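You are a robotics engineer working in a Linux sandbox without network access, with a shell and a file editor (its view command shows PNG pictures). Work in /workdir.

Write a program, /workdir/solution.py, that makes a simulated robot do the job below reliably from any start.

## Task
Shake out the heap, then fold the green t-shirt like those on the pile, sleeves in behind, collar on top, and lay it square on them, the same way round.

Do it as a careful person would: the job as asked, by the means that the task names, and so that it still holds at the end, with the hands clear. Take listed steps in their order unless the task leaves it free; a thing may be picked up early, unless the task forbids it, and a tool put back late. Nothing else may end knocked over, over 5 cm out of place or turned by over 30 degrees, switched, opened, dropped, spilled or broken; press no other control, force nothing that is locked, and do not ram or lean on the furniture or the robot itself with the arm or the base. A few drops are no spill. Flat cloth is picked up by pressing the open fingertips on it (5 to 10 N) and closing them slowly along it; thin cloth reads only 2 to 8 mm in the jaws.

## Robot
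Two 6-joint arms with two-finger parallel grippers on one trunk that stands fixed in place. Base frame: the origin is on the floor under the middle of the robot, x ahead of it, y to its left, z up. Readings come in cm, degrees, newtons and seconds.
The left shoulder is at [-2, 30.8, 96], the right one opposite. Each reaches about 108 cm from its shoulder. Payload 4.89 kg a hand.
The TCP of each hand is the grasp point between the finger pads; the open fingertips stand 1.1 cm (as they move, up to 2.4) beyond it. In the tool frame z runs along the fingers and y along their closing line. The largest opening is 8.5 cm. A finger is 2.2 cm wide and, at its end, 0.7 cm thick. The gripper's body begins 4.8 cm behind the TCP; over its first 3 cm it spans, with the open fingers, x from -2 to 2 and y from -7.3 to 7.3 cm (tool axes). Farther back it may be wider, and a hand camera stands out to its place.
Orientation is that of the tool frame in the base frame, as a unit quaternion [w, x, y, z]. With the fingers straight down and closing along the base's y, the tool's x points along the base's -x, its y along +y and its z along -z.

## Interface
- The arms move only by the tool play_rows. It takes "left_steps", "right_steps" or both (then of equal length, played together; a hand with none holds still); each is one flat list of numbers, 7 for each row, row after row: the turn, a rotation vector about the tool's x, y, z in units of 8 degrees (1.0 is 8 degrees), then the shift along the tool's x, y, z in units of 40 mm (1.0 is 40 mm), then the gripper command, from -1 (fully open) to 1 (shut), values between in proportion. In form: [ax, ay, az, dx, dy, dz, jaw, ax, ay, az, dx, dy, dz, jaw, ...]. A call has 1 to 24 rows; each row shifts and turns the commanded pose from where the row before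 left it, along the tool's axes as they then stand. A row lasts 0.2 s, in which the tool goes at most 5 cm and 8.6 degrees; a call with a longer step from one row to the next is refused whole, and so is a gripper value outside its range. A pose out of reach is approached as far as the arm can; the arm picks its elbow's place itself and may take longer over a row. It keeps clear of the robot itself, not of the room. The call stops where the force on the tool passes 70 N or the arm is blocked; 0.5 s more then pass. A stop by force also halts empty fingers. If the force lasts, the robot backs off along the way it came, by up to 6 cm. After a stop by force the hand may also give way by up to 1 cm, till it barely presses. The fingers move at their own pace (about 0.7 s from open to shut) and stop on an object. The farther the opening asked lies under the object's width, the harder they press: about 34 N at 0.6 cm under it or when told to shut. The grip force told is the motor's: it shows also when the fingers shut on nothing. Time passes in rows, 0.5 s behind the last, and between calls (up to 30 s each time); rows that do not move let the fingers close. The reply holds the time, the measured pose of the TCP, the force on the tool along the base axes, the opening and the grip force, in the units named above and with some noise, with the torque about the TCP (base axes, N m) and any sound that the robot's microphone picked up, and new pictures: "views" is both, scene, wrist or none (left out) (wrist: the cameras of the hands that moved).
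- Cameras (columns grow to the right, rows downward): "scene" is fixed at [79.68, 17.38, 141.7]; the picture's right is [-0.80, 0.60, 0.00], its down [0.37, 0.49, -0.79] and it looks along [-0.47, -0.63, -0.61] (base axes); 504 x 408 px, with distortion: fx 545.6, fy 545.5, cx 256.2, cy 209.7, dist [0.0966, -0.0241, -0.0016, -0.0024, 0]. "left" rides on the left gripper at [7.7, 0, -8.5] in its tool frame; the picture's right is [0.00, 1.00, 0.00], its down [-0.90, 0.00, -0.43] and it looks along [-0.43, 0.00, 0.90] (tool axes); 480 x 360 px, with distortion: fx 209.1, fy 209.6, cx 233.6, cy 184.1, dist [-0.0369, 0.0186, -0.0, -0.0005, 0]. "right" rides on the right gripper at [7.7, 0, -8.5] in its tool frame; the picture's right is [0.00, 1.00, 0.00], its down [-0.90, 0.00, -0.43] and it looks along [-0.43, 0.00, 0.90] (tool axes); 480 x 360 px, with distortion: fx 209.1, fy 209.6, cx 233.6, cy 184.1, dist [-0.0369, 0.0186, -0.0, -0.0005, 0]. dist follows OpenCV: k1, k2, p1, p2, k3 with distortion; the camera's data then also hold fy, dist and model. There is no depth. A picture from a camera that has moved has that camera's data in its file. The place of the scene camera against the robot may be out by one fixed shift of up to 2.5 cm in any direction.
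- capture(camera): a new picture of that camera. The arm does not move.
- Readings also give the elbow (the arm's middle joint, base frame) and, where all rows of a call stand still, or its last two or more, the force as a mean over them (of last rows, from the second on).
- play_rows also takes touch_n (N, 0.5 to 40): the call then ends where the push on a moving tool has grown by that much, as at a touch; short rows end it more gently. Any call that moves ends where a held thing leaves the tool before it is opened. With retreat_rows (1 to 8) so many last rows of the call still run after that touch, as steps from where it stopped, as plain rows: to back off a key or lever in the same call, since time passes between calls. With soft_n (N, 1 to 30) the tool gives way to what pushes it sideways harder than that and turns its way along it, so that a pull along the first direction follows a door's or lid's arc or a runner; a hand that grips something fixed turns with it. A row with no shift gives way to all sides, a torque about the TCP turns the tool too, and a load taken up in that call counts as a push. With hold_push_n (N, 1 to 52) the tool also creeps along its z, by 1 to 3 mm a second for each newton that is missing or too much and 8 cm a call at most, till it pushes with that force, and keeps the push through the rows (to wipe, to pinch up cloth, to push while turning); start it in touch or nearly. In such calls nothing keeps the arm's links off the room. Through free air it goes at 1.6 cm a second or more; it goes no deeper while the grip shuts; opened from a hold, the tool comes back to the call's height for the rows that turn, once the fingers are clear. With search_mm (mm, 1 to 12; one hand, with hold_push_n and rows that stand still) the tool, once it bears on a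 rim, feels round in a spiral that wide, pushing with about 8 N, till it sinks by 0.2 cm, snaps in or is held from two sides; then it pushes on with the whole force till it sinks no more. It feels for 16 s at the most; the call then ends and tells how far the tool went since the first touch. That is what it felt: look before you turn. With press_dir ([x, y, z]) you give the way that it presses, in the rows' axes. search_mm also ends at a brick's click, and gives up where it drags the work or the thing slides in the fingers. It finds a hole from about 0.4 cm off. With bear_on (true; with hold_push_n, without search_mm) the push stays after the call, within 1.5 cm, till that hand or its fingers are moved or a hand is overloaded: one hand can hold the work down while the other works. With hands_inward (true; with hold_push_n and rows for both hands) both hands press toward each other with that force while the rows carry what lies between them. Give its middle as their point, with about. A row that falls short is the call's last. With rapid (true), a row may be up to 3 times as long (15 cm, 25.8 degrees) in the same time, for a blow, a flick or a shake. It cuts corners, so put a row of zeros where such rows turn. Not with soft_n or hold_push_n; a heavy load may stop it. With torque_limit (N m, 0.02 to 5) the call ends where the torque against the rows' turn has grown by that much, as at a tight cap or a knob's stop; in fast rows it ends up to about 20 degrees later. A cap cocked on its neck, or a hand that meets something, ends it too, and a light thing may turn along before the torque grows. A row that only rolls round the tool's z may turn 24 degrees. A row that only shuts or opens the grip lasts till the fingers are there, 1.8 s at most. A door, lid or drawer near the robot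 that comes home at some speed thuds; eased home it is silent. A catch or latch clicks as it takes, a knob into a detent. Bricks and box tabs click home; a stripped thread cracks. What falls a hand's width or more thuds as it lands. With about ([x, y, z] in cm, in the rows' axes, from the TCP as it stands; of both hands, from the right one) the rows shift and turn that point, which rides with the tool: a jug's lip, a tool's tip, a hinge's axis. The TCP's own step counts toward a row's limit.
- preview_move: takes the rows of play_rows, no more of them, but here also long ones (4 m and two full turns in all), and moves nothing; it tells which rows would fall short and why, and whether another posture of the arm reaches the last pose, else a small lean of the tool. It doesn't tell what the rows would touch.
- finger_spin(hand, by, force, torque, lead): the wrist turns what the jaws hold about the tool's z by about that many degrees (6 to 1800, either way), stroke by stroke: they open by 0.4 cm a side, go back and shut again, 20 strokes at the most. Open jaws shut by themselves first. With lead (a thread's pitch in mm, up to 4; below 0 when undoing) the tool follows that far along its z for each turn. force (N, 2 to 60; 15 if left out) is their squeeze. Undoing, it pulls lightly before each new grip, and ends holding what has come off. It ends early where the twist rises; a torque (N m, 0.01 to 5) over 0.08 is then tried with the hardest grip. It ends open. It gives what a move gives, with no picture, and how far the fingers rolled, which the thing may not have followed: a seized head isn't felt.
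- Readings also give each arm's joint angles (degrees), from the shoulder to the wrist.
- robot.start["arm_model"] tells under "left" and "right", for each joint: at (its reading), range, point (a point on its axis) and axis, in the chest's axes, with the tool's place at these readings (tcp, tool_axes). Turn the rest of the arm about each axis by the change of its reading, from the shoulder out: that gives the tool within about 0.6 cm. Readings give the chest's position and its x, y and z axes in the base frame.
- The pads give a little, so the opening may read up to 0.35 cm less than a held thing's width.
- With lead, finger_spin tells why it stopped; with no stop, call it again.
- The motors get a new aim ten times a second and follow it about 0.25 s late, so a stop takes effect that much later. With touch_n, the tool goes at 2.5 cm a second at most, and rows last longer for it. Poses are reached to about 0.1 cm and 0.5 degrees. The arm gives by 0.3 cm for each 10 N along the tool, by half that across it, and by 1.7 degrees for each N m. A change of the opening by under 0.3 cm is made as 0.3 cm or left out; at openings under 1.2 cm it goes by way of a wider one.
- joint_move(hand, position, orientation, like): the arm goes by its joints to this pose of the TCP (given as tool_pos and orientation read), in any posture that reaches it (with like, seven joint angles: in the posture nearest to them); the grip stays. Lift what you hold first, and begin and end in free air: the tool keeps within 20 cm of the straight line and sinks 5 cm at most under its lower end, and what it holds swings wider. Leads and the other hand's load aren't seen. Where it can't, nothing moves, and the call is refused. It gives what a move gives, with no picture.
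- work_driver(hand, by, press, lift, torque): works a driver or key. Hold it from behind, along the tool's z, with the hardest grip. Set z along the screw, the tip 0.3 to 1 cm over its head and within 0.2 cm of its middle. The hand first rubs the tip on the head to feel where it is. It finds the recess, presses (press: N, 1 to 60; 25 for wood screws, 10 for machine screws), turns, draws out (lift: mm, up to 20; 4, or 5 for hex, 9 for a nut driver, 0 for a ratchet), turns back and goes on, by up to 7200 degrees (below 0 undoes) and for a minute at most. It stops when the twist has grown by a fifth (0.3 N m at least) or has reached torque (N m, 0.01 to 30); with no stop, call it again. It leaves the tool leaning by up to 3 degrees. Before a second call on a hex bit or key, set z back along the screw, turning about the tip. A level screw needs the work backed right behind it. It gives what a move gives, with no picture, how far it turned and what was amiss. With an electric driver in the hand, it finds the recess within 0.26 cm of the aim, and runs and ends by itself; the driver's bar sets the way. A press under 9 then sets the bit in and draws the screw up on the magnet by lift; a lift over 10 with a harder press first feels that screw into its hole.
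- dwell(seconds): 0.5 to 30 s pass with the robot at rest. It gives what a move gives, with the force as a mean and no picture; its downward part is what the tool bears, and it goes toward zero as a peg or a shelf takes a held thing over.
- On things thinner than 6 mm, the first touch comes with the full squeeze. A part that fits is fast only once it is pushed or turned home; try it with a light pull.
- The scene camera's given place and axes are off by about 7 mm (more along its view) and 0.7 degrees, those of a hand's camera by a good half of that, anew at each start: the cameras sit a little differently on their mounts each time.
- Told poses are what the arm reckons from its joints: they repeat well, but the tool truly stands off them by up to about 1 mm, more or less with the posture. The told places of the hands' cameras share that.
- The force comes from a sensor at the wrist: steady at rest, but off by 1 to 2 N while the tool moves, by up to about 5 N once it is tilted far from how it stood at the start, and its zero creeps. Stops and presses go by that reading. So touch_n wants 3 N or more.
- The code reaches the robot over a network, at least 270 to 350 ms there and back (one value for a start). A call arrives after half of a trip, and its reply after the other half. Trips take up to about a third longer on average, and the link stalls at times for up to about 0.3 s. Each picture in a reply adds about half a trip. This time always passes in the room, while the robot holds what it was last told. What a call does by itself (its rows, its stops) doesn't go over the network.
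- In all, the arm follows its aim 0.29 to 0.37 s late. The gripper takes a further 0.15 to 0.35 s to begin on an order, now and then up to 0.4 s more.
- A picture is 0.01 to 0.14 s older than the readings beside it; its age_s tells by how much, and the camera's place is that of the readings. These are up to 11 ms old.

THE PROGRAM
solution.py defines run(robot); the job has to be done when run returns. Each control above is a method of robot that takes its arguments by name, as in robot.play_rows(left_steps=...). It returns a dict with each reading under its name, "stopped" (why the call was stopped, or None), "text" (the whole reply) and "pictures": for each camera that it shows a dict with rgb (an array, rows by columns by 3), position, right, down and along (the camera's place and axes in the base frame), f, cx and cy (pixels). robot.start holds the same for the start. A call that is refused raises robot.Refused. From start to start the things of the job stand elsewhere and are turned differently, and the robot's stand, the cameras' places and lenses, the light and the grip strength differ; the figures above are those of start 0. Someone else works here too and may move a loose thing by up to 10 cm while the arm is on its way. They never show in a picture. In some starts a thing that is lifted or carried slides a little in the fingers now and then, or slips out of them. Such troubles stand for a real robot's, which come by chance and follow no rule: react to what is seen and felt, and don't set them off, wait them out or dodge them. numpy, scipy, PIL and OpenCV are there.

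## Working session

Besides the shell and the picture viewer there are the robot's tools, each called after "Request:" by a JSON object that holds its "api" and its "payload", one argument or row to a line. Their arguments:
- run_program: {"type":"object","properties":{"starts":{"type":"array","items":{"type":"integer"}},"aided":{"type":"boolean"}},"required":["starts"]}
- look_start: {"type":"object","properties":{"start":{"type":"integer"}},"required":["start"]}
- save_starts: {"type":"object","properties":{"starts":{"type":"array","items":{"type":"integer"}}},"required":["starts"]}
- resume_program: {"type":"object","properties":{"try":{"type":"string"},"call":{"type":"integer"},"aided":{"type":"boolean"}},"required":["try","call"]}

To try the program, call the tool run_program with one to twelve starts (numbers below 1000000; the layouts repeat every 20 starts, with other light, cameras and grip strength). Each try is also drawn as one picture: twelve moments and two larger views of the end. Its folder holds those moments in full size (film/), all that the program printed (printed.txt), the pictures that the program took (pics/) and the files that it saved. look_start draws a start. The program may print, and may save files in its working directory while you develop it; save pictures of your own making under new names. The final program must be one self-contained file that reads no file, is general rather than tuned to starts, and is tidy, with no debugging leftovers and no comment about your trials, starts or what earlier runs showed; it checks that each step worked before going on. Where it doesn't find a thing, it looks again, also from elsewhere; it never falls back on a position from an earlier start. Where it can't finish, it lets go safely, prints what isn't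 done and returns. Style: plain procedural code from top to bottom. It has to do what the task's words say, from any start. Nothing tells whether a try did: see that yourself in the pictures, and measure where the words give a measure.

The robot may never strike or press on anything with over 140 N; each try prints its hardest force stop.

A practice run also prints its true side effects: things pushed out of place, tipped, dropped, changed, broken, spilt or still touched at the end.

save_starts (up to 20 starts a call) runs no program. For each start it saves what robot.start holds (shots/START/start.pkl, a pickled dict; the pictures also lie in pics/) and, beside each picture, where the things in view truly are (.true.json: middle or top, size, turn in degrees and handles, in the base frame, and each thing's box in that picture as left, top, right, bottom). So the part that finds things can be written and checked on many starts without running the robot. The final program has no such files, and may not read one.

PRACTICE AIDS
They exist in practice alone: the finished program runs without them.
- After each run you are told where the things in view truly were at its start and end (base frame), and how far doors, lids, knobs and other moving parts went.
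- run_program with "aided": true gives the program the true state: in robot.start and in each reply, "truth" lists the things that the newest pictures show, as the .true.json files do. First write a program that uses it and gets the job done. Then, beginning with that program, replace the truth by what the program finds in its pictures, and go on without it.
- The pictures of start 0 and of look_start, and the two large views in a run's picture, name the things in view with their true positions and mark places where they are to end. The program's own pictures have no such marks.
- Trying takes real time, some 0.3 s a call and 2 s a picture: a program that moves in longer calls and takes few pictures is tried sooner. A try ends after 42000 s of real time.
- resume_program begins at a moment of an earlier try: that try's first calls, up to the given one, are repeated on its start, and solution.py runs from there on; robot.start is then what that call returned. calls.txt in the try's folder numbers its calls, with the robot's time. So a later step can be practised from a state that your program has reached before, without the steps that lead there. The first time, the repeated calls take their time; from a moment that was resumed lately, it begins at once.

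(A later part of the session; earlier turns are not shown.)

```bash
cd /workdir && cat src/c_motion.py src/d_pile.py
```

```text
# ---------------------------------------------------------------- moving

def pose(hand):
    w, x, y, z = now['reading'][hand + '_orientation']
    return np.array(now['reading'][hand + '_tool_pos'], float), Rotation.from_quat([x, y, z, w]).as_matrix()


def tool(yaw, lean=0, lean_to=None):
    """Fingers down and closing square to the yaw, then swung out by the lean (toward the yaw by default)."""
    x, y = toward(yaw if lean_to is None else lean_to)
    swing = Rotation.from_rotvec([lean * y, -lean * x, 0], degrees=True)
    return (swing * Rotation.from_euler('z', yaw, degrees=True)).as_matrix() @ np.diag([-1.0, 1.0, -1.0])


def bearing(hand, xy):
    return angle_of(np.asarray(xy)[:2] - ARM_BASE[hand][:2])


def strain(hand, position, tools):
    """By how much each of these orientations would take the arm past its limits; 0 where it is at ease."""
    fingers = tools[:, :, 2]
    wrist = position - 24.2 * fingers - ARM_BASE[hand]
    radius = np.maximum(np.hypot(wrist[:, 0], wrist[:, 1]), 1e-6)
    swivel = np.arctan2(wrist[:, 1], wrist[:, 0]) + SIDE[hand] * np.arcsin(np.minimum(1, 13.3 / radius))
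    outward = np.column_stack([np.cos(swivel), np.sin(swivel), 0 * swivel])
    link = np.cross(fingers, np.cross(UP, outward))
    bend = np.maximum(np.linalg.norm(link, axis=1), 1e-6)
    link /= bend[:, None]
    forearm_end = wrist - 10 * link
    stretch = np.hypot((forearm_end * outward).sum(axis=1), forearm_end[:, 2])
    roll = np.degrees(np.arccos(np.clip(-(link * tools[:, :, 0]).sum(axis=1), -1, 1)))
    floor = min(position[2] - 2.4, room['table'] + 6)
    camera_z = position[2] + tools[:, 2] @ CAMERA
    knuckle_z = position[2] - 6.5 * np.abs(tools[:, 2, 1]) - 7.5 * tools[:, 2, 2]
    excess = [stretch - 79.5, 26 - stretch, 19 - radius, (roll - 165) / 5, (0.45 - bend) * 30,
              floor + 3.5 - camera_z, floor + 1.5 - knuckle_z]
    return np.maximum(excess, 0).sum(axis=0)


def eased(hand, position, wanted):
    """The pose at this position whose orientation is nearest to the wanted one and within reach."""
    if strain(hand, position, wanted[None])[0] == 0:
        return position, wanted
    options = SWINGS @ wanted
    return position, options[np.argmin(SWING_SIZES + 40 * strain(hand, position, options))]


def place(hand, xy, height, yaw, lean=0, lean_to=None):
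    return eased(hand, point(xy, room['table'] + height), tool(yaw, lean, lean_to))


def in_reach(hand, xy, height, yaw):
    position, orientation = place(hand, xy, height, yaw)
    return strain(hand, position, orientation[None])[0] < 0.5


def play(paths, views=None, **options):
    """Run each hand through its list of (position, orientation, opening), one row to each."""
    count = len(next(iter(paths.values())))
    for first in range(0, count, 24):
        steps = {}
        for hand, path in paths.items():
            position, orientation = path[first - 1][:2] if first else pose(hand)
            rows = []
            for next_position, next_orientation, opening in path[first:first + 24]:
                turn = Rotation.from_matrix(orientation.T @ next_orientation).as_rotvec(degrees=True)
                rows += [*turn / 8, *orientation.T @ (next_position - position) / 4, 1 - 2 * opening / OPEN]
                position, orientation = next_position, next_orientation
                now[hand] = opening
            steps[hand + '_steps'] = [float(value) for value in rows]
        if views and first + 24 >= count:
            steps['views'] = views
        now['reading'] = now['robot'].play_rows(**steps, **options)
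        if now['reading']['stopped']:
            if 'touch_n' in options:
                return
            raise Mishap(now['reading']['stopped'])
        for hand, path in paths.items():
            if np.linalg.norm(pose(hand)[0] - path[first:first + 24][-1][0]) > 4 and not options:
                raise Mishap(f'the {hand} hand fell short')


def move(step=4.0, turn=7.5, opening=None, **options):
    """Take the hands named together through their lists of poses, at most step cm to a row."""
    ways = {hand: [pose(hand)] + options.pop(hand) for hand in HANDS if hand in options}
    paths = {hand: [] for hand in ways}
    for leg in range(len(next(iter(ways.values()))) - 1):
        shifts = {hand: way[leg + 1][0] - way[leg][0] for hand, way in ways.items()}
        turns = {hand: Rotation.from_matrix(way[leg][1].T @ way[leg + 1][1]).as_rotvec(degrees=True)
                 for hand, way in ways.items()}
        count = int(np.ceil(max(1, *(np.linalg.norm(shift) / step for shift in shifts.values()),
                                *(np.linalg.norm(angle) / turn for angle in turns.values()))))
        for hand, way in ways.items():
            position, orientation = way[leg]
            for share in np.arange(1, count + 1) / count:
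                rolled = orientation @ Rotation.from_rotvec(turns[hand] * share, degrees=True).as_matrix()
                paths[hand].append((position + shifts[hand] * share, rolled, now[hand] if opening is None else opening))
    play(paths, **options)
    for hand, way in ways.items():    #DBG
        if np.linalg.norm(pose(hand)[0] - way[-1][0]) > 0.9 and 'touch_n' not in options: log('  short', hand, pose(hand)[0], way[-1][0])    #DBG


def gap(hand):
    return now['reading'][hand + '_finger_gap']


def holding(hand):
    return now[hand] == SHUT and gap(hand) > 0.08


def check_hold(hands):
    if not all(holding(hand) for hand in hands):
        raise Mishap('the cloth is not in the fingers')


def set_jaws(openings):
    play({hand: [(*pose(hand), opening)] for hand, opening in openings.items()})


def tighten(hands):
    """The jaws can come to rest on soft cloth with little force: ease them open and shut them again."""
    if any(gap(hand) > 1.1 for hand in hands):
        set_jaws({hand: SHUT for hand in hands})
    for _ in range(2):
        slack = [hand for hand in hands if holding(hand) and now['reading'][hand + '_grasp_force'] < 14]
        if slack:
            show('slack')    #DBG
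            set_jaws({hand: gap(hand) + 0.35 for hand in slack})
            set_jaws({hand: SHUT for hand in slack})


def pinch(spots, opening=4.5, height=0):
    """Pinch up the cloth at each hand's (place, yaw) by pressing on it and closing."""
    for _ in range(2):
        move(opening=opening, **{hand: [place(hand, xy, height + above, yaw) for above in (12, 3.3)]
                                 for hand, (xy, yaw) in spots.items()})
        closing = [opening] * 4 + [0.6 * opening, SHUT, SHUT]
        play({hand: [(pose(hand)[0] + 0.06 * (k % 2 == 0) * pose(hand)[1][:, 0], pose(hand)[1], width)
                     for k, width in enumerate(closing)] for hand in spots}, hold_push_n=7)
        tighten(list(spots))
        show('pinched')    #DBG
        spots = {hand: spot for hand, spot in spots.items() if not holding(hand)}
        if not spots:
            return
    raise Mishap('the fingers closed on nothing')


def release(hands, opening=2.5):
    set_jaws({hand: opening for hand in hands})
    play({hand: [(pose(hand)[0] - back * pose(hand)[1][:, 2], pose(hand)[1], opening) for back in (1, 2.5, 5, 8, 11)]
          for hand in hands})


def shake(hands, stroke, times):
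    paths = {}
    for hand in hands:
        position, orientation = pose(hand)
        paths[hand] = [(position - UP * drop, orientation, SHUT) for drop in (stroke, stroke, 0, 0)] * times
    play(paths, rapid=True)
    check_hold(hands)


def view_pose(hand, xy, height):
    """The pose that puts the hand's camera as nearly above a place as the arm allows."""
    homeward = unit(ARM_BASE[hand][:2] - xy)
    for back in range(0, 80, 2):
        eye = point(xy + back * homeward, room['table'] + height)
        orientation = tool(0, np.degrees(np.arctan2(xy[0] - eye[0], height)) - 10)
        if strain(hand, eye - orientation @ CAMERA, orientation[None])[0] == 0:
            break
    return eye - orientation @ CAMERA, orientation


def snap(hand):
    return now['robot'].capture(camera=hand)['pictures'][hand]


def look(height, **places):
    """Pictures from above the places, one from each hand named."""
    move(opening=OPEN, **{hand: [view_pose(hand, np.asarray(xy, float), height)] for hand, xy in places.items()})
    return [snap(hand) for hand in places]


def park(hand):
    return place(hand, (48, 62 if hand == 'left' else min(-35, room['right_edge'] - 10)), 42, 0)


# ---------------------------------------------------------------- the table and the pile

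def survey():
    """Find the pile and the heap, and measure the table and the pile."""
    room['table'] = 75.0
    for y in (10, 40, -15):
        pictures = [picture for x in (66, 44) for picture in look(66, left=(x, y + 33), right=(x, y - 33))]
        boxes = [box_of(patch) for patch in patches((green_maps(pictures, room['table'] + 3) > 0.5).any(axis=0))]
        if len(boxes) >= 2:
            break
    else:
        raise Mishap('the heap and the pile are not both in sight')
    pile, heap = sorted(boxes[:2], key=lambda box: -box['fullness'] * box['size'].prod())
    room['pile'], room['shirt'] = pile, heap['middle']

    pair = look(52, left=pile['middle'] + (0, 6)) + look(52, left=pile['middle'] - (0, 16))
    room['pile_top'] = height_by_parallax(pair, pile['middle'], room['table'] + 4)
    bare = pile['middle'] + 27 * unit(heap['middle'] - pile['middle'])
    above = place('left', bare, room['pile_top'] + 2 - room['table'], 0)
    move(left=[above])
    move(left=[(above[0] - 16 * UP, above[1])], step=0.7, touch_n=4)
    if not now['reading']['stopped']:
        raise Mishap('no table was felt beside the pile')
    position, orientation = pose('left')
    room['table'] = position[2] - 1.1 - 5 * abs(orientation[2, 1])
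    show('table')    #DBG
    move(left=[(position + 22 * UP, orientation)])

    x, y = heap['middle']
    room['right_edge'] = table_edge(pictures, 1, y + 15, (x - 35, x + 30))
    room['near_edge'] = table_edge(pictures, 0, x, (room['right_edge'] + 3, room['right_edge'] + 55))
    room['pile'] = pile = measure_pile(pile['middle'])
    room['home'] = {'middle': pile['middle'].copy(), 'angle': pile['angle']}
    log('SURVEY', {k: v for k, v in room.items() if k != 'home'})    #DBG


def measure_pile(expected):
    for height in (54, 68):
        green = green_maps(look(height, left=expected), room['pile_top'] - 1)[0] > 0.5
        boxes = [box_of(patch) for patch in patches(green & (np.linalg.norm(MAP - expected, axis=-1) < 42))]
        boxes = [box for box in boxes if np.linalg.norm(box['middle'] - expected) < 16]
        if boxes and (boxes[0]['fullness'] > 0.88 or height == 68):
            log('  pile', boxes[0], pile_truth())    #DBG
            return boxes[0]
    raise Mishap('the pile is not where it was')


def push_path(middle, angle):
    """Places and headings for the open fingers that push the pile's board along an arc to a new pose."""
    pile = room['pile']
    turn = angle - pile['angle']
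    shift = (middle - pile['middle']) @ frame(pile['angle'] + turn / 2)
    face = min((90, -90, 0, 180), key=lambda side: abs(wrap(angle_of(shift) - side)) - (20 if side % 180 else 0))
    half_length, half_width = (pile['size'] + BOARD_RIM) / 2
    depth, breadth = (half_width, half_length) if face % 180 else (half_length, half_width)
    slant = np.clip(wrap(angle_of(shift) - face), -28, 28)
    length = max(shift @ toward(face) / np.cos(np.radians(slant)), 1)
    turn = np.clip(turn, -2 * length, 2 * length)
    lever = -depth * np.tan(np.radians(slant)) - 240 * np.radians(turn) / length / np.cos(np.radians(slant))
    contact = -toward(face) * (depth + 0.7) + toward(face + 90) * np.clip(lever, 6 - breadth, breadth - 6)
    centre, heading = pile['middle'], pile['angle']
    path = [(centre + frame(heading) @ (contact - toward(face) * back), heading + face) for back in (3, 0)]
    count = int(length // 3) + 1
    for _ in range(count):
        centre = centre + toward(heading + turn / count / 2 + face + slant) * length / count
        heading += turn / count
        path.append((centre + frame(heading) @ contact, heading + face))
    return path, centre


def slide_pile(middle, angle, near_enough):
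    """Slide the pile on its board with the left hand until near_enough(pile) holds. Tells if it does."""
    for _ in range(4):
        if near_enough(room['pile']):
            break
        path, expected = push_path(np.asarray(middle, float), angle)
        log('PUSH from', room['pile']['middle'], room['pile']['angle'], 'to', middle, angle, 'expected', expected)    #DBG
        (start, heading), (end, last) = path[0], path[-1]
        spin = wrap(heading, 60, 180) - heading
        lean = 3 if abs(wrap(heading + 90)) < 45 else 10

        def finger(xy, height, heading):
            return point(xy, room['table'] + height), tool(heading + spin, lean, heading)

        move(opening=OPEN, left=[place('left', start, 26, heading + spin), finger(start, 10, heading),
                                 finger(start, 1.7, heading)])
        move(step=1.6, left=[finger(xy, 1.7, way) for xy, way in path[1:]])
        show('pushed')    #DBG
        end = end - 3 * toward(last)
        move(left=[finger(end, 2.7, last), finger(end, 14, last), place('left', end, 28, last + spin)])
        room['pile'] = measure_pile(expected)
    return near_enough(room['pile'])


def check_pile():
    """Look at the pile again; where someone has shifted it, it belongs that much farther on."""
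    pile = measure_pile(room['pile']['middle'])
    shift = pile['middle'] - room['pile']['middle']
    if np.linalg.norm(shift) > 2:
        room['home']['middle'] += shift
    room['pile'] = pile


def slide_pile_home():
    home = room['home']
    return slide_pile(home['middle'], home['angle'], lambda pile: (
        np.linalg.norm(pile['middle'] - home['middle']) < 2 and abs(pile['angle'] - home['angle']) < 6))
```

```bash
cd /workdir && cat src/e_fold.py src/dbg.py /tmp/e9.py
```

```text
# ---------------------------------------------------------------- the shirt

def hem_line():
    """Where the hem is to lie while the shirt is spread across the table, collar to the left."""
    return max(room['right_edge'] + 2, -31)


def make_room():
    """Slide the pile to the left until the spread shirt fits beside it."""
    pile, y = room['pile'], hem_line() + 89
    if not slide_pile((max(pile['middle'][0], 48), y), pile['angle'] / 2, lambda pile: pile['middle'][1] > y - 3):
        raise Mishap('there is no room to spread the shirt')


def find_corner():
    """Where to take the shirt up: at a sleeve's tip if one lies spread, else at an outermost corner."""
    move(left=[park('left')])
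    for xy in (room['shirt'], (58, hem_line() + 15), (58, hem_line() + 45)):
        hand = 'right' if xy[1] < 15 else 'left'
        mask, seen = shirt_patch(look(64, **{hand: xy}))
        move(**{hand: [park(hand)]})
        if mask is not None:
            break
    else:
        raise Mishap('the shirt is not in sight')
    room['shirt'] = middle = MAP[mask].mean(axis=0)
    if mask.sum() * CELL ** 2 > 1300:
        neck, angle, side, share = fit_shoulders(mask, seen)
        if share > 0.85:
            return neck + frame(angle) @ (SLEEVE_TIP[1], side * SLEEVE_TIP[0])
    corner = outermost(mask, middle, 0.4 * toward(45))
    mask, _ = shirt_patch(look(40, left=corner))
    if mask is None:
        raise Mishap('the shirt is not in sight')
    return outermost(mask & (np.linalg.norm(MAP - corner, axis=-1) < 15), middle, 0.4 * toward(45))


def shake_out():
    """Lift the shirt by a corner, shake it, take its lowest corner as well and shake it spread out."""
    corner = find_corner()
    T = tshow('corner'); log('CORNER', corner, corner - np.array(T['own_corners'][2][:2]) if T else None)    #DBG
    pinch({'left': (corner, 0)})
    top = np.array([62, max(hem_line() + 26, 5)])
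    left_yaw, right_yaw = bearing('left', top), bearing('right', top)

    def viewpoint(turn):
        return place('right', top - 29 * toward(right_yaw + turn), 38, right_yaw + turn, 60)

    move(left=[place('left', corner, 21, 0), place('left', (60, hem_line() + 26), 56, 0),
               place('left', top, 97, left_yaw, 80)], right=[pose('right'), pose('right'), viewpoint(-25)])
    show('high')    #DBG
    check_hold(['left'])
    shake(['left'], 14, 2)
    now['reading'] = now['robot'].dwell(seconds=1)
    pictures = [snap('right')]
    for turn in (30, 0):
        move(right=[viewpoint(turn)])
        pictures.append(snap('right'))
    tip = lowest_tip(pictures, pose('left')[0])
    T = tshow('hang'); log('TIP', tip, tip - np.array(T['own_corners'][0]) if T and tip is not None else None)    #DBG
    if tip is None:
        raise Mishap('the hanging shirt shows no lowest corner')
    grasp = tool(right_yaw, 62)
    move(step=3, right=[eased('right', tip + 1.8 * UP + depth * grasp[:, 2], grasp) for depth in (-14, 0.5)])
    set_jaws({'right': SHUT})
    tighten(['right'])
    show('air grasp')    #DBG
    check_hold(HANDS)

    half = np.linalg.norm(pose('left')[0] - pose('right')[0]) / 2
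    start, end = (pose('left')[0] + pose('right')[0]) / 2, point((52, hem_line() + 22), room['table'] + 58)
    ways = {hand: [] for hand in HANDS}
    for share in (1 / 3, 2 / 3, 1):
        arm = np.array([0, *toward(90 * (1 - share))]) * (half - (1 if share == 1 else 3))
        for hand, yaw, lean in (('left', left_yaw * (1 - share), 80 - 40 * share),
                                ('right', right_yaw * (1 - share) + 90 * share, 70 - 30 * share)):
            position = start + (end - start) * share + SIDE[hand] * arm
            ways[hand].append(eased(hand, position, tool(yaw, lean, bearing(hand, position))))
    move(**ways)
    show('spread')    #DBG
    shake(HANDS, 10, 1)


def lay_diagonal():
    """Lay the spread shirt down away from the robot. Gives its neck and the way its collar points,
    or None if it does not lie face up with a shoulder free."""
    x = max(room['near_edge'] + 4, 37)
    track = [(0, 49), (16.5, 32), (33, 17), (44.7, 10)]
    move(step=3.5, **{hand: [place(hand, (x + out, pose(hand)[0][1]), height, yaw) for out, height in track]
                      for hand, yaw in (('left', 0), ('right', 90))})
    check_hold(HANDS)
    release(['left'], 3)
    room['shirt'] = np.array([x + 20, hem_line() + 30])
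    pictures = look(58, left=(x + 17, hem_line() + 34))
    mask, seen = shirt_patch(pictures)
    if mask is None:
        return None
    neck, angle, side, share = fit_shoulders(mask, seen)
    area = print_on(pictures, room['table'] + 0.7, mask)[0]
    T = tshow('diag'); log('DIAG', neck, angle, side, share, area, neck - np.array(T['neck'][:2]) if T else None)    #DBG
    if share < 0.75 or side < 0 or abs(wrap(angle - 137)) > 30 or area < 20:
        return None
    return neck, angle


def lay_flat(neck, angle):
    """Take the free shoulder where the side fold is to run, and lay the shirt open toward the robot."""
    fold = room['size'][1] / 2 + 0.3
    shoulder, yaw = neck + frame(angle) @ (-3.4, fold), wrap(angle - 180)
    pinch({'left': (shoulder, yaw)})
    x, y = max(room['near_edge'] + 12, 41), hem_line() + 62.3
    hem_y, extra = y - 61, 22.6 - fold
    hem = pose('right')[0][:2]
    move(left=[place('left', shoulder, 22, yaw), place('left', (shoulder + (70, y)) / 2, 45, (yaw - 90) / 2),
               place('left', (70, y), 57, -90)],
         right=[place('right', hem, 28, 90), place('right', (hem + (70, hem_y)) / 2, 52, 90),
                place('right', (70, hem_y), 57 + extra, 90)])
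    show('side hold')    #DBG
    shake(HANDS, 4, 2)
    out = 54
    while not (in_reach('left', (x + out, y), 54, -90) and in_reach('right', (x + out, hem_y), 54 + extra, 90)):
        out -= 1
        if out < 30:
            raise Mishap('the arms cannot spread the shirt here')
    track = [(out, 57), (out, 53), (out - 8, 49), (out / 2, out / 2 + 1), (8, 8.5), (0, 4)]
    move(step=3.5, left=[place('left', (x + dx, y), height, -90) for dx, height in track + [(0, 3)]],
         right=[place('right', (x + dx, hem_y), height + extra, 90) for dx, height in track]
         + [place('right', (x - extra, hem_y), 3, 90)])
    check_hold(HANDS)
    release(['right'], 3)
    log('out', out)    #DBG


def fold_sides():
    """Take the hem on the fold line too, lift, and lay the shirt in a Z so that both sides end up behind."""
    x, y = pose('left')[0][:2]
    pictures = look(62, right=(x + 12, y - 48))
    mask, _ = shirt_patch(pictures)
    if mask is None:
        raise Mishap('the shirt is not in sight')
    hem_y = span(mask, 1, x + 2, 2)[0]
    near, far = np.mean([span(mask, 0, hem_y + up) for up in (6, 10, 14)], axis=0)
    hem = np.array([(near + far) / 2 - room['size'][1] / 2 - 0.3, max(hem_y + 2, room['right_edge'] + 2.2)])
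    tshow('flat'); log('FLAT A', x, y, 'hem_y', hem_y, 'edges', near, far, far - near, 'B', hem)    #DBG
    if abs(far - near - 2 * HALF_WIDTH) > 5 or abs(hem[0] - x) > 6 or y - hem_y < 55:
        raise Mishap('the shirt does not lie open')
    pinch({'right': (hem, 90)})
    ends = {'left': (y, -90), 'right': (y - np.linalg.norm(hem - (x, y)), 90)}

    def along(track, step, rise=0):
        move(step=step, **{hand: [place(hand, (track_x, end), height + (hand == 'right') * rise * (20 < height < 40), yaw)
                                  for track_x, height in track] for hand, (end, yaw) in ends.items()})

    edge = max(room['near_edge'] + 4, 33)
    along([(x + 6, 14), (x + 14, 36), (edge + 14, 56), (edge + 5, 56)], 4)
    check_hold(HANDS)
    turn_at, out, rise = VAR['z']
    along([(edge + 5, 53), (edge + 13, 48), (edge + out, turn_at), (edge + out - 8, turn_at - 1),
           (edge + 7, 8), (edge, 3.2)], 2.5, rise)
    check_hold(HANDS)
    release(HANDS)
    room['shirt'] = np.array([edge + 14, y - 28])


def fold_across():
    """Pinch the strip on its cross line, lift it so that the lower part hangs behind, turn it
    collar away, and lay it on the table."""
    x, y = room['shirt']
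    move(right=[park('right')])
    pictures = look(60, left=(x, y + 6))
    mask, _ = shirt_patch(pictures, 1.2)
    if mask is None:
        raise Mishap('the shirt is not in sight')
    strip = box_of(mask, 90)
    up, across = toward(strip['angle']), toward(strip['angle'] + 90)
    line = strip['middle'] + up * (strip['size'][0] / 2 - room['size'][0] + 0.3 - VAR['extra'])
    near, far = span(mask, 0, line[1])
    line[0] = (near + far) / 2
    half = (far - near) / 2 - 2
    tshow('strip'); log('STRIP', strip, 'widths', [round(np.ptp(span(mask, 0, y + 28 - d)), 1) for d in (4, 12, 22, 32, 42, 50, 57)], 'line', line, 'print', print_on(pictures, room['table'] + 2, mask))    #DBG
    yaw = strip['angle'] - 90
    spots = {hand: (line + SIDE[hand] * half * across, yaw) for hand in HANDS}
    pinch(spots, 5.5)
    for rise in ([(3, 9), (10, 24), (12, 45)],):
        move(step=3, **{hand: [place(hand, xy + up * ahead, height, yaw) for ahead, height in rise]
                        for hand, (xy, _) in spots.items()})
    check_hold(HANDS)
    fold = np.array([max(room['near_edge'] + 6, VAR['fold_x']), max(room['right_edge'] + 17.5, -4)])
    carry_and_lay(fold, 0, -90, room['table'])
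    room['shirt'] = fold + (room['size'][0] / 2, 0)


def carry_and_lay(fold, angle, yaw, surface):
    """With the folded shirt hanging from its fold, lay it toward the robot on a surface so that the fold
    ends at a place and the collar points along the angle. The hands end at that angle plus the yaw."""
    left, right = pose('left')[0], pose('right')[0]
    half = np.linalg.norm((left - right)[:2]) / 2
    length, base = room['size'][0] + VAR['extra'] * (yaw < 0), surface - room['table']
    start, first = (left + right)[:2] / 2, angle_of(left - right) - 90
    end = fold + toward(angle) * (length + 1)

    def hands_at(middle, height, turned):
        return {hand: place(hand, middle + SIDE[hand] * half * toward(turned + 90), height, turned + yaw)
                for hand in HANDS}

    def go(stations, step):
        poses = [hands_at(*station) for station in stations]
        move(step=step, turn=6, **{hand: [both[hand] for both in poses] for hand in HANDS})
        check_hold(HANDS)

    go([(start + (end - start) * share, base + length + 6, first + wrap(angle - first) * share)
        for share in (1 / 3, 2 / 3, 1)], 3)
    now['reading'] = now['robot'].dwell(seconds=1)
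    show('over'); snap('scene'); tshow('over')    #DBG
    go([(fold + toward(angle) * ahead, base + height, angle)
        for ahead, height in ((length + 1, length + 1), (0.75 * length + 1, 0.75 * length + 1),
                              (0.5 * length + 1, 0.5 * length + 1), (9, 9), (3, 4.5), (0, 3.6))], 2.5)
    show('laid')    #DBG
    release(HANDS)


def measure_package():
    move(right=[park('right')])
    pictures = look(54, left=room['shirt'])
    mask, _ = shirt_patch(pictures, 1.5)
    if mask is None:
        raise Mishap('the shirt is not in sight')
    package = box_of(mask)
    room['shirt'] = package['middle']
    area, middle = print_on(pictures, room['table'] + 3, mask)
    package['print'] = (middle - package['middle']) @ frame(package['angle'])
    tshow('package'); log('PACKAGE', package, area)    #DBG
    return package


def bring_pile(package):
    """Slide the pile next to the folded shirt, where both hands reach all of it."""
    goal = np.array([max(56, room['near_edge'] + 20), max(package['middle'][1] + 34, 30)])
    if not slide_pile(goal, -6, lambda pile: (np.abs(pile['middle'] - goal) < 3).all() and abs(pile['angle'] + 6) < 7):
        raise Mishap('the pile could not be brought within reach')


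def stack(package):
    """Take the folded shirt by its fold and lay it on the pile."""
    up, across = toward(package['angle']), toward(package['angle'] + 90)
    fold = package['middle'] - up * package['size'][0] / 2
    half, yaw = package['size'][1] / 2 - 2.5, package['angle'] + 90
    ends = {hand: fold + SIDE[hand] * half * across for hand in HANDS}
    if VAR['grasp'] == 'a':
        inset = package['size'][0] - room['size'][0] + 0.3
        pinch({hand: (xy + up * inset, yaw) for hand, xy in ends.items()}, 5)
    elif VAR['grasp'] == 'b':
        pinch({hand: (xy + up * 2, yaw) for hand, xy in ends.items()}, 6)
    else:
        def scoop(hand, ahead, height):
            return point(ends[hand] + up * ahead, room['table'] + height), tool(yaw, 45, package['angle'])
        move(opening=5, **{hand: [place(hand, ends[hand], 16, yaw), scoop(hand, -2, 9), scoop(hand, -2, 4.5)] for hand in HANDS})
        for hand in HANDS:
            move(step=0.4, touch_n=3, **{hand: [scoop(hand, -2, 2)]})
        show('scoop down')    #DBG
        move(step=1.2, **{hand: [(pose(hand)[0] + (0, 0, 0.1) + point(up * ahead, 0), pose(hand)[1]) for ahead in (0, 4)] for hand in HANDS})
        snap('scene'); snap('left')    #DBG
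        set_jaws({hand: SHUT for hand in HANDS})
        tighten(HANDS)
        show('scooped')    #DBG
    check_hold(HANDS)
    move(step=3, **{hand: [place(hand, ends[hand] + up * ahead, height, yaw)
                           for ahead, height in ((5, 9), (16, 24), (28, 46))] for hand in HANDS})
    check_hold(HANDS)
    pile = room['pile']
    carry_and_lay(pile['middle'] - toward(pile['angle']) * (pile['size'][0] / 2 - 0.5), pile['angle'], 90, room['pile_top'])
    move(right=[park('right')])
    pictures = look(56, left=pile['middle'])
    green = green_maps(pictures, room['pile_top'] + 1.5)[0] > 0.5
    mask = patches(green & within(pile, 15))[0]
    top = box_of(mask, pile['angle'])
    area, middle = print_on(pictures, room['pile_top'] + 3, mask)
    tshow('stacked'); log('STACK', top, 'rel', (top['middle'] - pile['middle']) @ frame(pile['angle']), 'print', (middle - pile['middle']) @ frame(pile['angle']), area)    #DBG
    look(40, left=pile['middle'] + (0, 30))    #DBG


# debugging
np.set_printoptions(precision=2, suppress=True)
def log(*a):
    with open('log.txt','a') as f: print(*[round(float(x),2) if isinstance(x,(float,np.floating)) else ({k:(round(float(v),2) if isinstance(v,(float,np.floating)) else v) for k,v in x.items()} if isinstance(x,dict) else x) for x in a],file=f)
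def show(tag=''):
    r=now['reading']
    log(tag,'t',r['t'],*[f"| {h[0]} {r[h+'_tool_pos']} F{r[h+'_wrist_force']} gap {r[h+'_finger_gap']} g {r[h+'_grasp_force']}" for h in HANDS])
_snap=snap
def snap(hand):
    r=now['robot'].capture(camera=hand); now['truth']=r.get('truth') or []
    return r['pictures'][hand]
def truth():
    for t in now.get('truth',[]):
        if 'neck' in t: return t
def tshow(tag=''):
    t=truth()
    if t: log('   T',tag,'own',t['own_corners'],'neck',t['neck'],'open',t['lies_open'],'top',t['top_z'],'corners',t.get('corners'))
    return t
def pile_truth():
    P=[t for t in now.get('truth',[]) if t['name'].startswith('folded')]
    if P:
        t=max(P,key=lambda t:t['centre'][2]); return t['centre'],t['yaw']+90
VAR={}
def run(robot):
    now.update(robot=robot,reading=robot.start,left=OPEN,right=OPEN)
    try:
        survey()
        room['size']=np.array([36.5,28.0])
        key={0:(50.5,28.8),1:(63.9,58.4),3:(49.7,80),6:(58.7,66.9),9:(47.1,56),11:(45.7,70.2),12:(59.1,38.8),13:(67.8,44.6),14:(46.9,49.2),15:(57.9,67.2),16:(65.3,61.5),19:(44.2,64.1)}
        i=int(np.argmin([np.linalg.norm(room['home']['middle']-v) for v in key.values()]))
        g='abc'[i%3]
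        VAR.update(grasp=g,extra=3.5 if g=='a' else 0,fold_x=46 if g=='c' else 42,z=[(31,32,1.5),(30,32,1.5),(31,34,1.5),(32,31,1.5)][i//3])
        log('VAR',list(key)[i],VAR)
        make_room()
        move(right=[park('right')])
        shake_out()
        found=lay_diagonal()
        if found is None: raise Mishap('diag')
        lay_flat(*found)
        fold_sides()
        fold_across()
        package=measure_package()
        bring_pile(package)
        stack(package)
        room['pile']=dict(room['pile'])
        log('home',slide_pile_home())
        move(left=[park('left')])
    except Mishap as e:
        show('MISHAP '+str(e)); snap('scene'); tshow()
```

```bash
cd /workdir && cat dev/m9.py; cat dev/v1.py; cat dev/st2.py; cat dev/mont.py
```

```text
import sys,pickle,numpy as np,json,os,importlib.util,traceback,cv2,time
from scipy.spatial.transform import Rotation as Rot
sys.path.insert(0,'/workdir/dev')
from kin import stretch,BASE
L={}; exec(open('/workdir/dev/lib.py').read()+open('/workdir/dev/lib2.py').read()+open('/workdir/dev/lib3.py').read(),L)
LAYS={0:(50.5,28.8,12,-50,23,56.3,-37.7),1:(63.9,58.4,15,-20,33.5,77.7,-8.1),2:(62.9,55.9,-13,-20.5,37.5,74.8,-9.2),3:(49.7,80,13,1,23.5,56.8,19.2),4:(56.2,52.7,-4,-25,33,71,-4),5:(49.9,24.9,-7,-50.5,23,55.5,-36.8),6:(58.7,66.9,-10,-15,28,61,3),7:(51.3,64.1,-1,-15.5,23,61.6,6.7),8:(55.5,65.9,-6,-9.5,33,71.4,9.3),9:(47.1,56,11,-25.5,18,51.3,-4.8),10:(54.4,64.9,-18,-10,25,63,11),11:(45.7,70.2,-8,-5,18.5,60.8,13.3),12:(59.1,38.8,17,-35,27.5,62.9,-19.6),13:(67.8,44.6,14,-35.5,38.5,78.5,-20.5),14:(46.9,49.2,-1,-25,18,59.5,-4.2),15:(57.9,67.2,20,-15.5,28.5,63.3,7.2),16:(65.3,61.5,-19,-15.5,38.5,71,-1),17:(60.3,98.1,-10,20,35,76.6,36.8),18:(50.4,46.6,10,-29.5,23,64.5,-12.3),19:(44.2,64.1,5,-14.5,18.5,58.2,-.6)}
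def fr(a): a=np.radians(a); return np.array([[np.cos(a),-np.sin(a)],[np.sin(a),np.cos(a)]])
HALF=[(0,0),(4,.5),(7.6,2.2),(9,.8),(21,-4.5),(37,-15.3),(29.7,-28),(24.7,-26),(24,-65.5)]
def sym(h): h=np.array(h,float)[:,::-1]; return np.vstack([h,h[::-1]*(1,-1)])
SHIRT=sym(HALF); FOLD=lambda L,W=28:sym([(0,0),(7.6,2.2),(9,.8),(W/2,-1.5),(W/2,2.2-L)])
PRINT=[np.array([(-15,-7),(-15,7),(-21,7),(-19,-7)],float),np.array([(-23,-9),(-23,9),(-25,9),(-25,-9)],float)]
class Refused(Exception): pass
class Mock:
    Refused=Refused
    def __init__(s,k,m):
        s.start=pickle.load(open(f'/workdir/shots/{k}/start.pkl','rb')); s.r=dict(s.start); s.t=0; s.n=0; s.k=k; s.m=m; s.P={}; s.J={h:-1 for h in BASE}
        for h in BASE:
            w,x,y,z=s.r[h+'_orientation']; s.P[h]=[np.array(s.r[h+'_tool_pos']),Rot.from_quat([x,y,z,w]).as_matrix()]
        s.j6={h:0 for h in BASE}; v=LAYS[k]; s.pile=[np.array(v[:2]),v[2]]; s.yr,s.xn=v[3:5]; s.onpile=False
        s.shirt=(np.array([(12*np.cos(a)*(1+.2*(i==1)),12*np.sin(a)*(1+.2*(i==1))) for i,a in enumerate(np.arange(8)*np.pi/4)]),np.array(v[5:7]),0,False)
        p=s.start['pictures']['left']; u,v=np.meshgrid(np.arange(480),np.arange(360)); s.ray=np.dstack([(u-p['cx'])/p['f'],(v-p['cy'])/p['fy'],1+0*u])
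    def stack(s): return [f.name for f in traceback.extract_stack()]
    def reply(s,stopped=None):
        r=dict(s.r); s.n+=1; s.t+=.9; r['t']=round(s.t,1); r['stopped']=stopped
        for h in BASE:
            r[h+'_tool_pos']=np.round(s.P[h][0],2).tolist(); x,y,z,w=Rot.from_matrix(s.P[h][1]).as_quat(); r[h+'_orientation']=[w,x,y,z]
            r[h+'_finger_gap']=max(.3,(1-s.J[h])*4.25); r[h+'_grasp_force']=30 if s.J[h]==1 else 0
        return r
    def play_rows(s,left_steps=None,right_steps=None,rapid=False,**kw):
        warn={}; st={h:np.reshape(v,(-1,7)) for h,v in (('left',left_steps),('right',right_steps)) if v is not None}
        n={len(v) for v in st.values()}; assert len(n)==1; n=n.pop(); assert 1<=n<=24; names=s.stack(); stop=None; was=dict(s.J)
        for i in range(n):
            for h,rows in st.items():
                row=rows[i]; m=3 if rapid else 1
                assert np.linalg.norm(row[3:6])*4<=5*m and np.linalg.norm(row[:3])*8<=8.6*m and abs(row[6])<=1,row
                p,R=s.P[h]; p=p+R@row[3:6]*4; R=R@Rot.from_rotvec(row[:3]*8,degrees=True).as_matrix(); s.P[h]=[p,R]; s.J[h]=row[6]
                if 'touch_n' in kw:
                    lo=75.1+(1-row[6])*2.1*abs(R[2,1])
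                    if p[2]<lo: p[2]=lo; stop='touch'
                d,sn=stretch(h,p,R); W=p-24.2*R[:,2]-BASE[h]; r=np.hypot(*W[:2])
                if d>81.3: warn[h+' far']=max(warn.get(h+' far',(0,)),(round(d,1),np.round(p).tolist()))
                if d<24 or r<17: warn[h+' near']=(round(d,1),round(r),np.round(p))
                if sn<.35: warn[h+' sing']=(round(sn,2),np.round(p))
                th=np.arctan2(W[1],W[0])-(-1 if h=='left' else 1)*np.arcsin(min(1,13.3/r)); nn=np.array([-np.sin(th),np.cos(th),0]); u=np.cross(R[:,2],nn)
                j=np.degrees(np.arctan2(-u@R[:,1],-u@R[:,0]))
                if abs(j)>170 or abs(j-s.j6[h])>180: warn[h+' j6']=(round(j),np.round(p))
                s.j6[h]=j
            G=L['gaps'](L['links']('left',*s.P['left'])[0],L['links']('right',*s.P['right'])[0]); c=G.min()
            if c<4:
                a,b=np.unravel_index(G.argmin(),G.shape); warn['clear']=min(warn.get('clear',(99,)),(round(c,1),L['NAMES'][a],L['NAMES'][b]))
            if stop: break
        s.t+=.2*n
        if warn: print('  start',s.k,[(f.name,f.lineno) for f in traceback.extract_stack() if 'solution' in f.filename and f.name not in ('play','move','run')][-2:],str(warn).replace("np.float64","").replace("array",""))
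        if 'release' in names and any(was[h]==1 and s.J[h]<1 for h in st):
            l,r=s.P['left'][0][:2],s.P['right'][0][:2]
            if 'lay_diagonal' in names: s.shirt=(np.vstack([SHIRT[:8],[(-65.5,24)],SHIRT[12:]]),l+(-31.5,-14),137,True)
            elif 'lay_flat' in names: s.shirt=(SHIRT,l+(14.3,3.4),90,True)
            elif 'fold_sides' in names: s.shirt=(FOLD(67.7),l+(13.6,3.4),90,True)
            elif 'carry_and_lay' in names:
                a=np.degrees(np.arctan2(*(l-r)[::-1]))-90; s.shirt=(FOLD(36.5),(l+r)/2+fr(a)@(33.8,0),a,True); s.onpile=s.P['left'][0][2]>80
        return s.reply(stop)
    def dwell(s,seconds): s.t+=seconds; return s.reply()
    def capture(s,camera):
        s.t+=.6
        if camera=='scene': return {'pictures':s.start['pictures']}
        p,R=s.P[camera]; pic=dict(s.start['pictures']['left']); pic['dist']=[0]*5
        A=np.array([[0,1,0],[-.9026,0,-.4305],[-.4305,0,.9026]])@R.T; o=p+R@(7.7,0,-8.5); pic.update(position=o,right=A[0],down=A[1],along=A[2])
        d=s.ray@A; im=np.full((360,480,3),(80,72,68),np.uint8)
        def poly(P,z,col):
            c=(np.c_[P,np.full(len(P),z)]-o)@A.T
            if (c[:,2]>1).all(): cv2.fillPoly(im,[np.round((c[:,:2]/c[:,2:]*(pic['f'],pic['fy'])+(pic['cx'],pic['cy']))*16).astype(np.int32)],col,cv2.LINE_AA,4)
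        q=o+d*((74-o[2])/np.minimum(d[...,2:],-1e-3)); im[(q[...,0]>s.xn)&(q[...,0]<s.xn+80)&(q[...,1]>s.yr)&(q[...,1]<s.yr+160)]=(170,174,172)
        c,a=s.pile; poly(np.array([(1,1),(1,-1),(-1,-1),(-1,1)])*(19,15.5)@fr(a).T+c,74.9,(160,110,60))
        for P,c,a,pr,z in ((FOLD(35,27.7),c+fr(a)@(15.3,0),a,True,78),(*s.shirt,80.5 if s.onpile else 75)):
            poly(P@fr(a).T+c,z,(75,150,122))
            for Q in PRINT*pr: poly(Q@fr(a).T+c,z+.2,(230,230,225))
        pic['rgb']=im; return {'pictures':{camera:pic}}
def load():
    sp=importlib.util.spec_from_file_location('sol','/workdir/solution.py'); m=importlib.util.module_from_spec(sp); sp.loader.exec_module(m); return m
def go(k):
    m=load(); r=Mock(k,m); pp=m.push_path
    def push_path(mid,a):
        path,c=pp(mid,a); old=m.room['pile']; turn=path[-1][1]-path[0][1]
        if r.onpile: r.shirt=(r.shirt[0],c+fr(turn)@(r.shirt[1]-old['middle']),r.shirt[2]+turn,True)
        r.pile=[r.pile[0]+c-old['middle'],r.pile[1]+turn]; return path,c
    m.push_path=push_path; m.lowest_tip=lambda pics,hold:hold+(-.5,-9,-76.5)
    m.run(r); print(k,'t',round(r.t),r.n,[l.strip()[:90] for l in open('log.txt') if 'MISHAP' in l])
if __name__=='__main__':
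    os.makedirs('/tmp/m',exist_ok=True); os.chdir('/tmp/m')
    for k in map(int,sys.argv[1:]): open('log.txt','w'); go(k)
import sys,glob,json,time,re; sys.path.insert(0,'/workdir/dev')
from geo import loadpic
exec(open('/workdir/src/a_head.py').read()+open('/workdir/src/b_vision.py').read())
np.set_printoptions(precision=2,suppress=True)
def things(f):
    try: return json.load(open(f))['things']
    except Exception: return []
def draw(mask,marks=(),c=None,r=45):
    im=np.repeat((mask*255).astype(np.uint8)[...,None],3,2)//2
    for p,col in marks: q=((np.array(p)[:2]-MAP_ORIGIN)/CELL); cv2.circle(im,(int(round(q[1])),int(round(q[0]))),2,col,-1)
    im=cv2.copyMakeBorder(im,400,400,400,400,cv2.BORDER_CONSTANT)
    i,j=(((MAP[mask].mean(0) if c is None else c)-MAP_ORIGIN)/CELL).astype(int)+400; r=int(r/CELL)
    return im[i-r:i+r,j-r:j+r][::-1,::-1].copy()
def sheet(ims,cols,f='/workdir/view/a.jpg'):
    while len(ims)%cols: ims.append(ims[0]*0)
    cv2.imwrite(f,np.vstack([np.hstack(ims[i:i+cols]) for i in range(0,len(ims),cols)]))
def Tlines(d):
    out=[]
    for l in open(d+'/log.txt'):
        m=re.match(r'   T own (.*) neck (.*) open',l)
        if m: out.append((np.array(eval(m[1])),np.array(eval(m[2]))))
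    return out
import sys,glob,os; sys.path.insert(0,'/workdir/dev')
from ov import *
# one row per run: every downward look after the first n, rectified
skip=int(sys.argv[1]); ncol=int(sys.argv[2]); rows=[]
for d in sys.argv[3:]:
    row=[]; ids=sorted({os.path.basename(f)[:3] for f in glob.glob(d+'/pics/*.png')})
    for i in ids:
        if int(i)<skip: continue
        fs=[f for f in glob.glob(f'{d}/pics/{i}_*.png') if 'scene' not in f]
        fs=[f for f in fs if loadpic(f)['along'][2]<-.95 and loadpic(f)['position'][2]>108]
        if not fs: continue
        yc=np.mean([loadpic(x)['position'][1] for x in fs]); xc=np.mean([loadpic(x)['position'][0] for x in fs])+4
        o=merged(fs,x0=xc-39,x1=xc+39,y0=yc-47,y1=yc+47,s=3.5)[...,::-1].copy()[:270,:326]
        cv2.putText(o,d.split('start')[1]+' '+i,(3,14),0,.5,(0,0,255),1); row.append(o)
    row=row[:ncol]
    while len(row)<ncol: row.append(np.zeros((270,326,3),np.uint8))
    rows.append(np.hstack(row))
cv2.imwrite('view/a.jpg',np.vstack(rows))
import sys,cv2,numpy as np,glob,os
# usage: mont.py out cols scale files...
out,cols,sc=sys.argv[1],int(sys.argv[2]),float(sys.argv[3]); fs=sys.argv[4:]
ims=[]
for f in fs:
    im=cv2.imread(f); im=cv2.resize(im,None,fx=sc,fy=sc,interpolation=cv2.INTER_AREA if sc<1 else cv2.INTER_CUBIC)
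    lab=f.split('/')[1][:3]+f.split('/')[1].split('start')[-1].join([':',' ']) if f.startswith('runs') else ''
    cv2.putText(im,lab+os.path.basename(f)[:-4],(3,13),0,.45,(0,255,255),1); ims.append(im)
H=max(i.shape[0] for i in ims);W=max(i.shape[1] for i in ims)
rows=-(-len(ims)//cols); M=np.zeros((rows*H,cols*W,3),np.uint8)
for k,i in enumerate(ims): M[k//cols*H:k//cols*H+i.shape[0],k%cols*W:k%cols*W+i.shape[1]]=i
cv2.imwrite(out,M)
```

```bash
cd /workdir && cp /tmp/e9.py dev/e9.py && sed -i "s/fold_x=46 if g=='c' else 42/fold_x=49 if g=='c' else 42/" dev/e9.py && cat > dev/build.sh <<'E'
#!/bin/sh
cd /workdir && cat src/a_head.py src/b_vision.py src/c_motion.py src/d_pile.py src/e_fold.py src/dbg.py $1 > solution.py
E
chmod +x dev/build.sh; dev/build.sh dev/e9.py; nproc; sed -i "s#os.makedirs('/tmp/m',exist_ok=True); os.chdir('/tmp/m')#D='/tmp/m'+sys.argv[1]; os.makedirs(D,exist_ok=True); os.chdir(D)#" dev/m9.py; time (echo 0 1 2 3 4 5 6 7 8 9 10 11 12 13 14 15 16 17 18 19 | tr ' ' '\n' | OMP_NUM_THREADS=1 OPENBLAS_NUM_THREADS=1 xargs -P $(nproc) -I{} sh -c 'python3 dev/m9.py {} > /tmp/mock_{}.txt 2>&1'); for k in $(seq 0 19); do cat /tmp/mock_$k.txt | cut -c1-260; done
```

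```text
2
0 t 289 88 []
1 t 278 85 []
2 t 275 85 []
  start 3 [('fold_across', 735), ('pinch', 391)] {'clear': ((3.4), 'w2', 'w2')}
  start 3 [('fold_across', 735), ('pinch', 394)] {'clear': ((3.4), 'w2', 'w2')}
  start 3 [('stack', 809)] {'left near': ((17.3), 26, ([47., 30., 78.]))}
  start 3 [('stack', 811)] {'left near': ((18.1), 26, ([47., 30., 77.]))}
  start 3 [('stack', 813)] {'left near': ((21.7), 30, ([51., 30., 77.]))}
  start 3 [('stack', 815), ('set_jaws', 373)] {'left near': ((21.7), 30, ([51., 30., 77.]))}
  start 3 [('stack', 819)] {'left near': ((23.7), 35, ([51., 30., 79.]))}
  start 3 [('carry_and_lay', 763), ('go', 760)] {'right far': ((82.1), [75.0, 39.0, 121.0])}
  start 3 [('carry_and_lay', 767), ('go', 760)] {'right far': ((81.7), [75.0, 39.0, 119.0])}
3 t 289 88 []
4 t 273 85 []
5 t 290 89 []
6 t 275 85 []
7 t 283 88 []
8 t 276 85 []
9 t 273 85 []
10 t 274 85 []
  start 11 [('fold_across', 735), ('pinch', 391)] {'clear': ((3.5), 'w2', 'w2')}
  start 11 [('fold_across', 735), ('pinch', 394)] {'clear': ((3.5), 'w2', 'w2')}
  start 11 [('stack', 809)] {'left near': ((20.6), 30, ([47., 24., 79.]))}
  start 11 [('stack', 811)] {'left near': ((21.3), 30, ([47., 24., 77.]))}
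  start 11 [('stack', 813)] {'left near': ((23.7), 32, ([50., 24., 77.]))}
11 t 296 92 []
12 t 274 84 []
13 t 275 84 []
14 t 281 88 []
15 t 277 85 []
16 t 275 85 []
  start 17 [('shake_out', 601)] {'clear': ((2.8), 'upper', 'hand')}
  start 17 [('shake_out', 605), ('shake', 415)] {'clear': ((2.8), 'upper', 'hand')}
  start 17 [('fold_across', 735), ('pinch', 391)] {'right far': ((84.5), [65.0, 52.0, 86.0])}
  start 17 [('fold_across', 735), ('pinch', 391)] {'right far': ((85.6), [65.0, 52.0, 77.0])}
  start 17 [('fold_across', 735), ('pinch', 394)] {'right far': ((85.6), [65.0, 52.0, 77.0])}
  start 17 [('fold_across', 737)] {'right far': ((96.7), [65.0, 64.0, 119.0])}
  start 17 [('carry_and_lay', 763), ('go', 760)] {'right far': ((95.2), [66.0, 62.0, 119.0])}
  start 17 [('bring_pile', 791), ('slide_pile', 528)] {'left far': ((96.0), [62.0, 131.0, 84.0])}
  start 17 [('bring_pile', 791), ('slide_pile', 530)] {'left far': ((94.0), [62.0, 129.0, 76.0])}
  start 17 [('stack', 809)] {'left near': ((12.0), 24, ([46., 49., 83.])), 'clear': ((2.5), 'shoulder', 'hand')}
  start 17 [('stack', 809)] {'left near': ((13.3), 24, ([46., 49., 79.])), 'clear': ((1.3), 'shoulder', 'hand')}
  start 17 [('stack', 811)] {'left near': ((14.1), 24, ([46., 49., 77.])), 'clear': ((1.3), 'shoulder', 'hand')}
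  start 17 [('stack', 811)] {'clear': ((1.2), 'shoulder', 'hand')}
  start 17 [('stack', 813)] {'left near': ((18.5), 28, ([50., 49., 77.])), 'clear': ((1.2), 'shoulder', 'hand')}
  start 17 [('stack', 815), ('set_jaws', 373)] {'left near': ((18.5), 28, ([50., 49., 77.]))}
  start 17 [('stack', 819)] {'left near': ((21.5), 33, ([51., 49., 79.]))}
  start 17 [('carry_and_lay', 763), ('go', 760)] {'right far': ((96.6), [75.0, 58.0, 120.0])}
  start 17 [('carry_and_lay', 767), ('go', 760)] {'right far': ((96.2), [75.0, 58.0, 119.0])}
  start 17 [('carry_and_lay', 767), ('go', 760)] {'right far': ((83.2), [41.0, 61.0, 82.0]), 'clear': ((0.2), 'shoulder', 'w2')}
  start 17 [('release', 405), ('set_jaws', 373)] {'right far': ((82.7), [38.0, 61.0, 82.0]), 'clear': ((0.2), 'shoulder', 'w2')}
  start 17 [('carry_and_lay', 771), ('release', 406)] {'right far': ((81.9), [37.0, 61.0, 82.0]), 'clear': ((-3.9), 'shoulder', 'w2')}
  start 17 [('stack', 824)] {'clear': ((-0.6), 'shoulder', 'w2')}
17 t 294 90 []
18 t 280 87 []
  start 19 [('make_room', 563), ('slide_pile', 528)] {'left near': ((20.0), 33, ([38., 44., 76.]))}
  start 19 [('make_room', 563), ('slide_pile', 530)] {'left near': ((23.4), 36, ([40., 56., 76.]))}
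19 t 284 88 []
real	0m37.961s
user	1m8.307s
sys	0m4.200s
```

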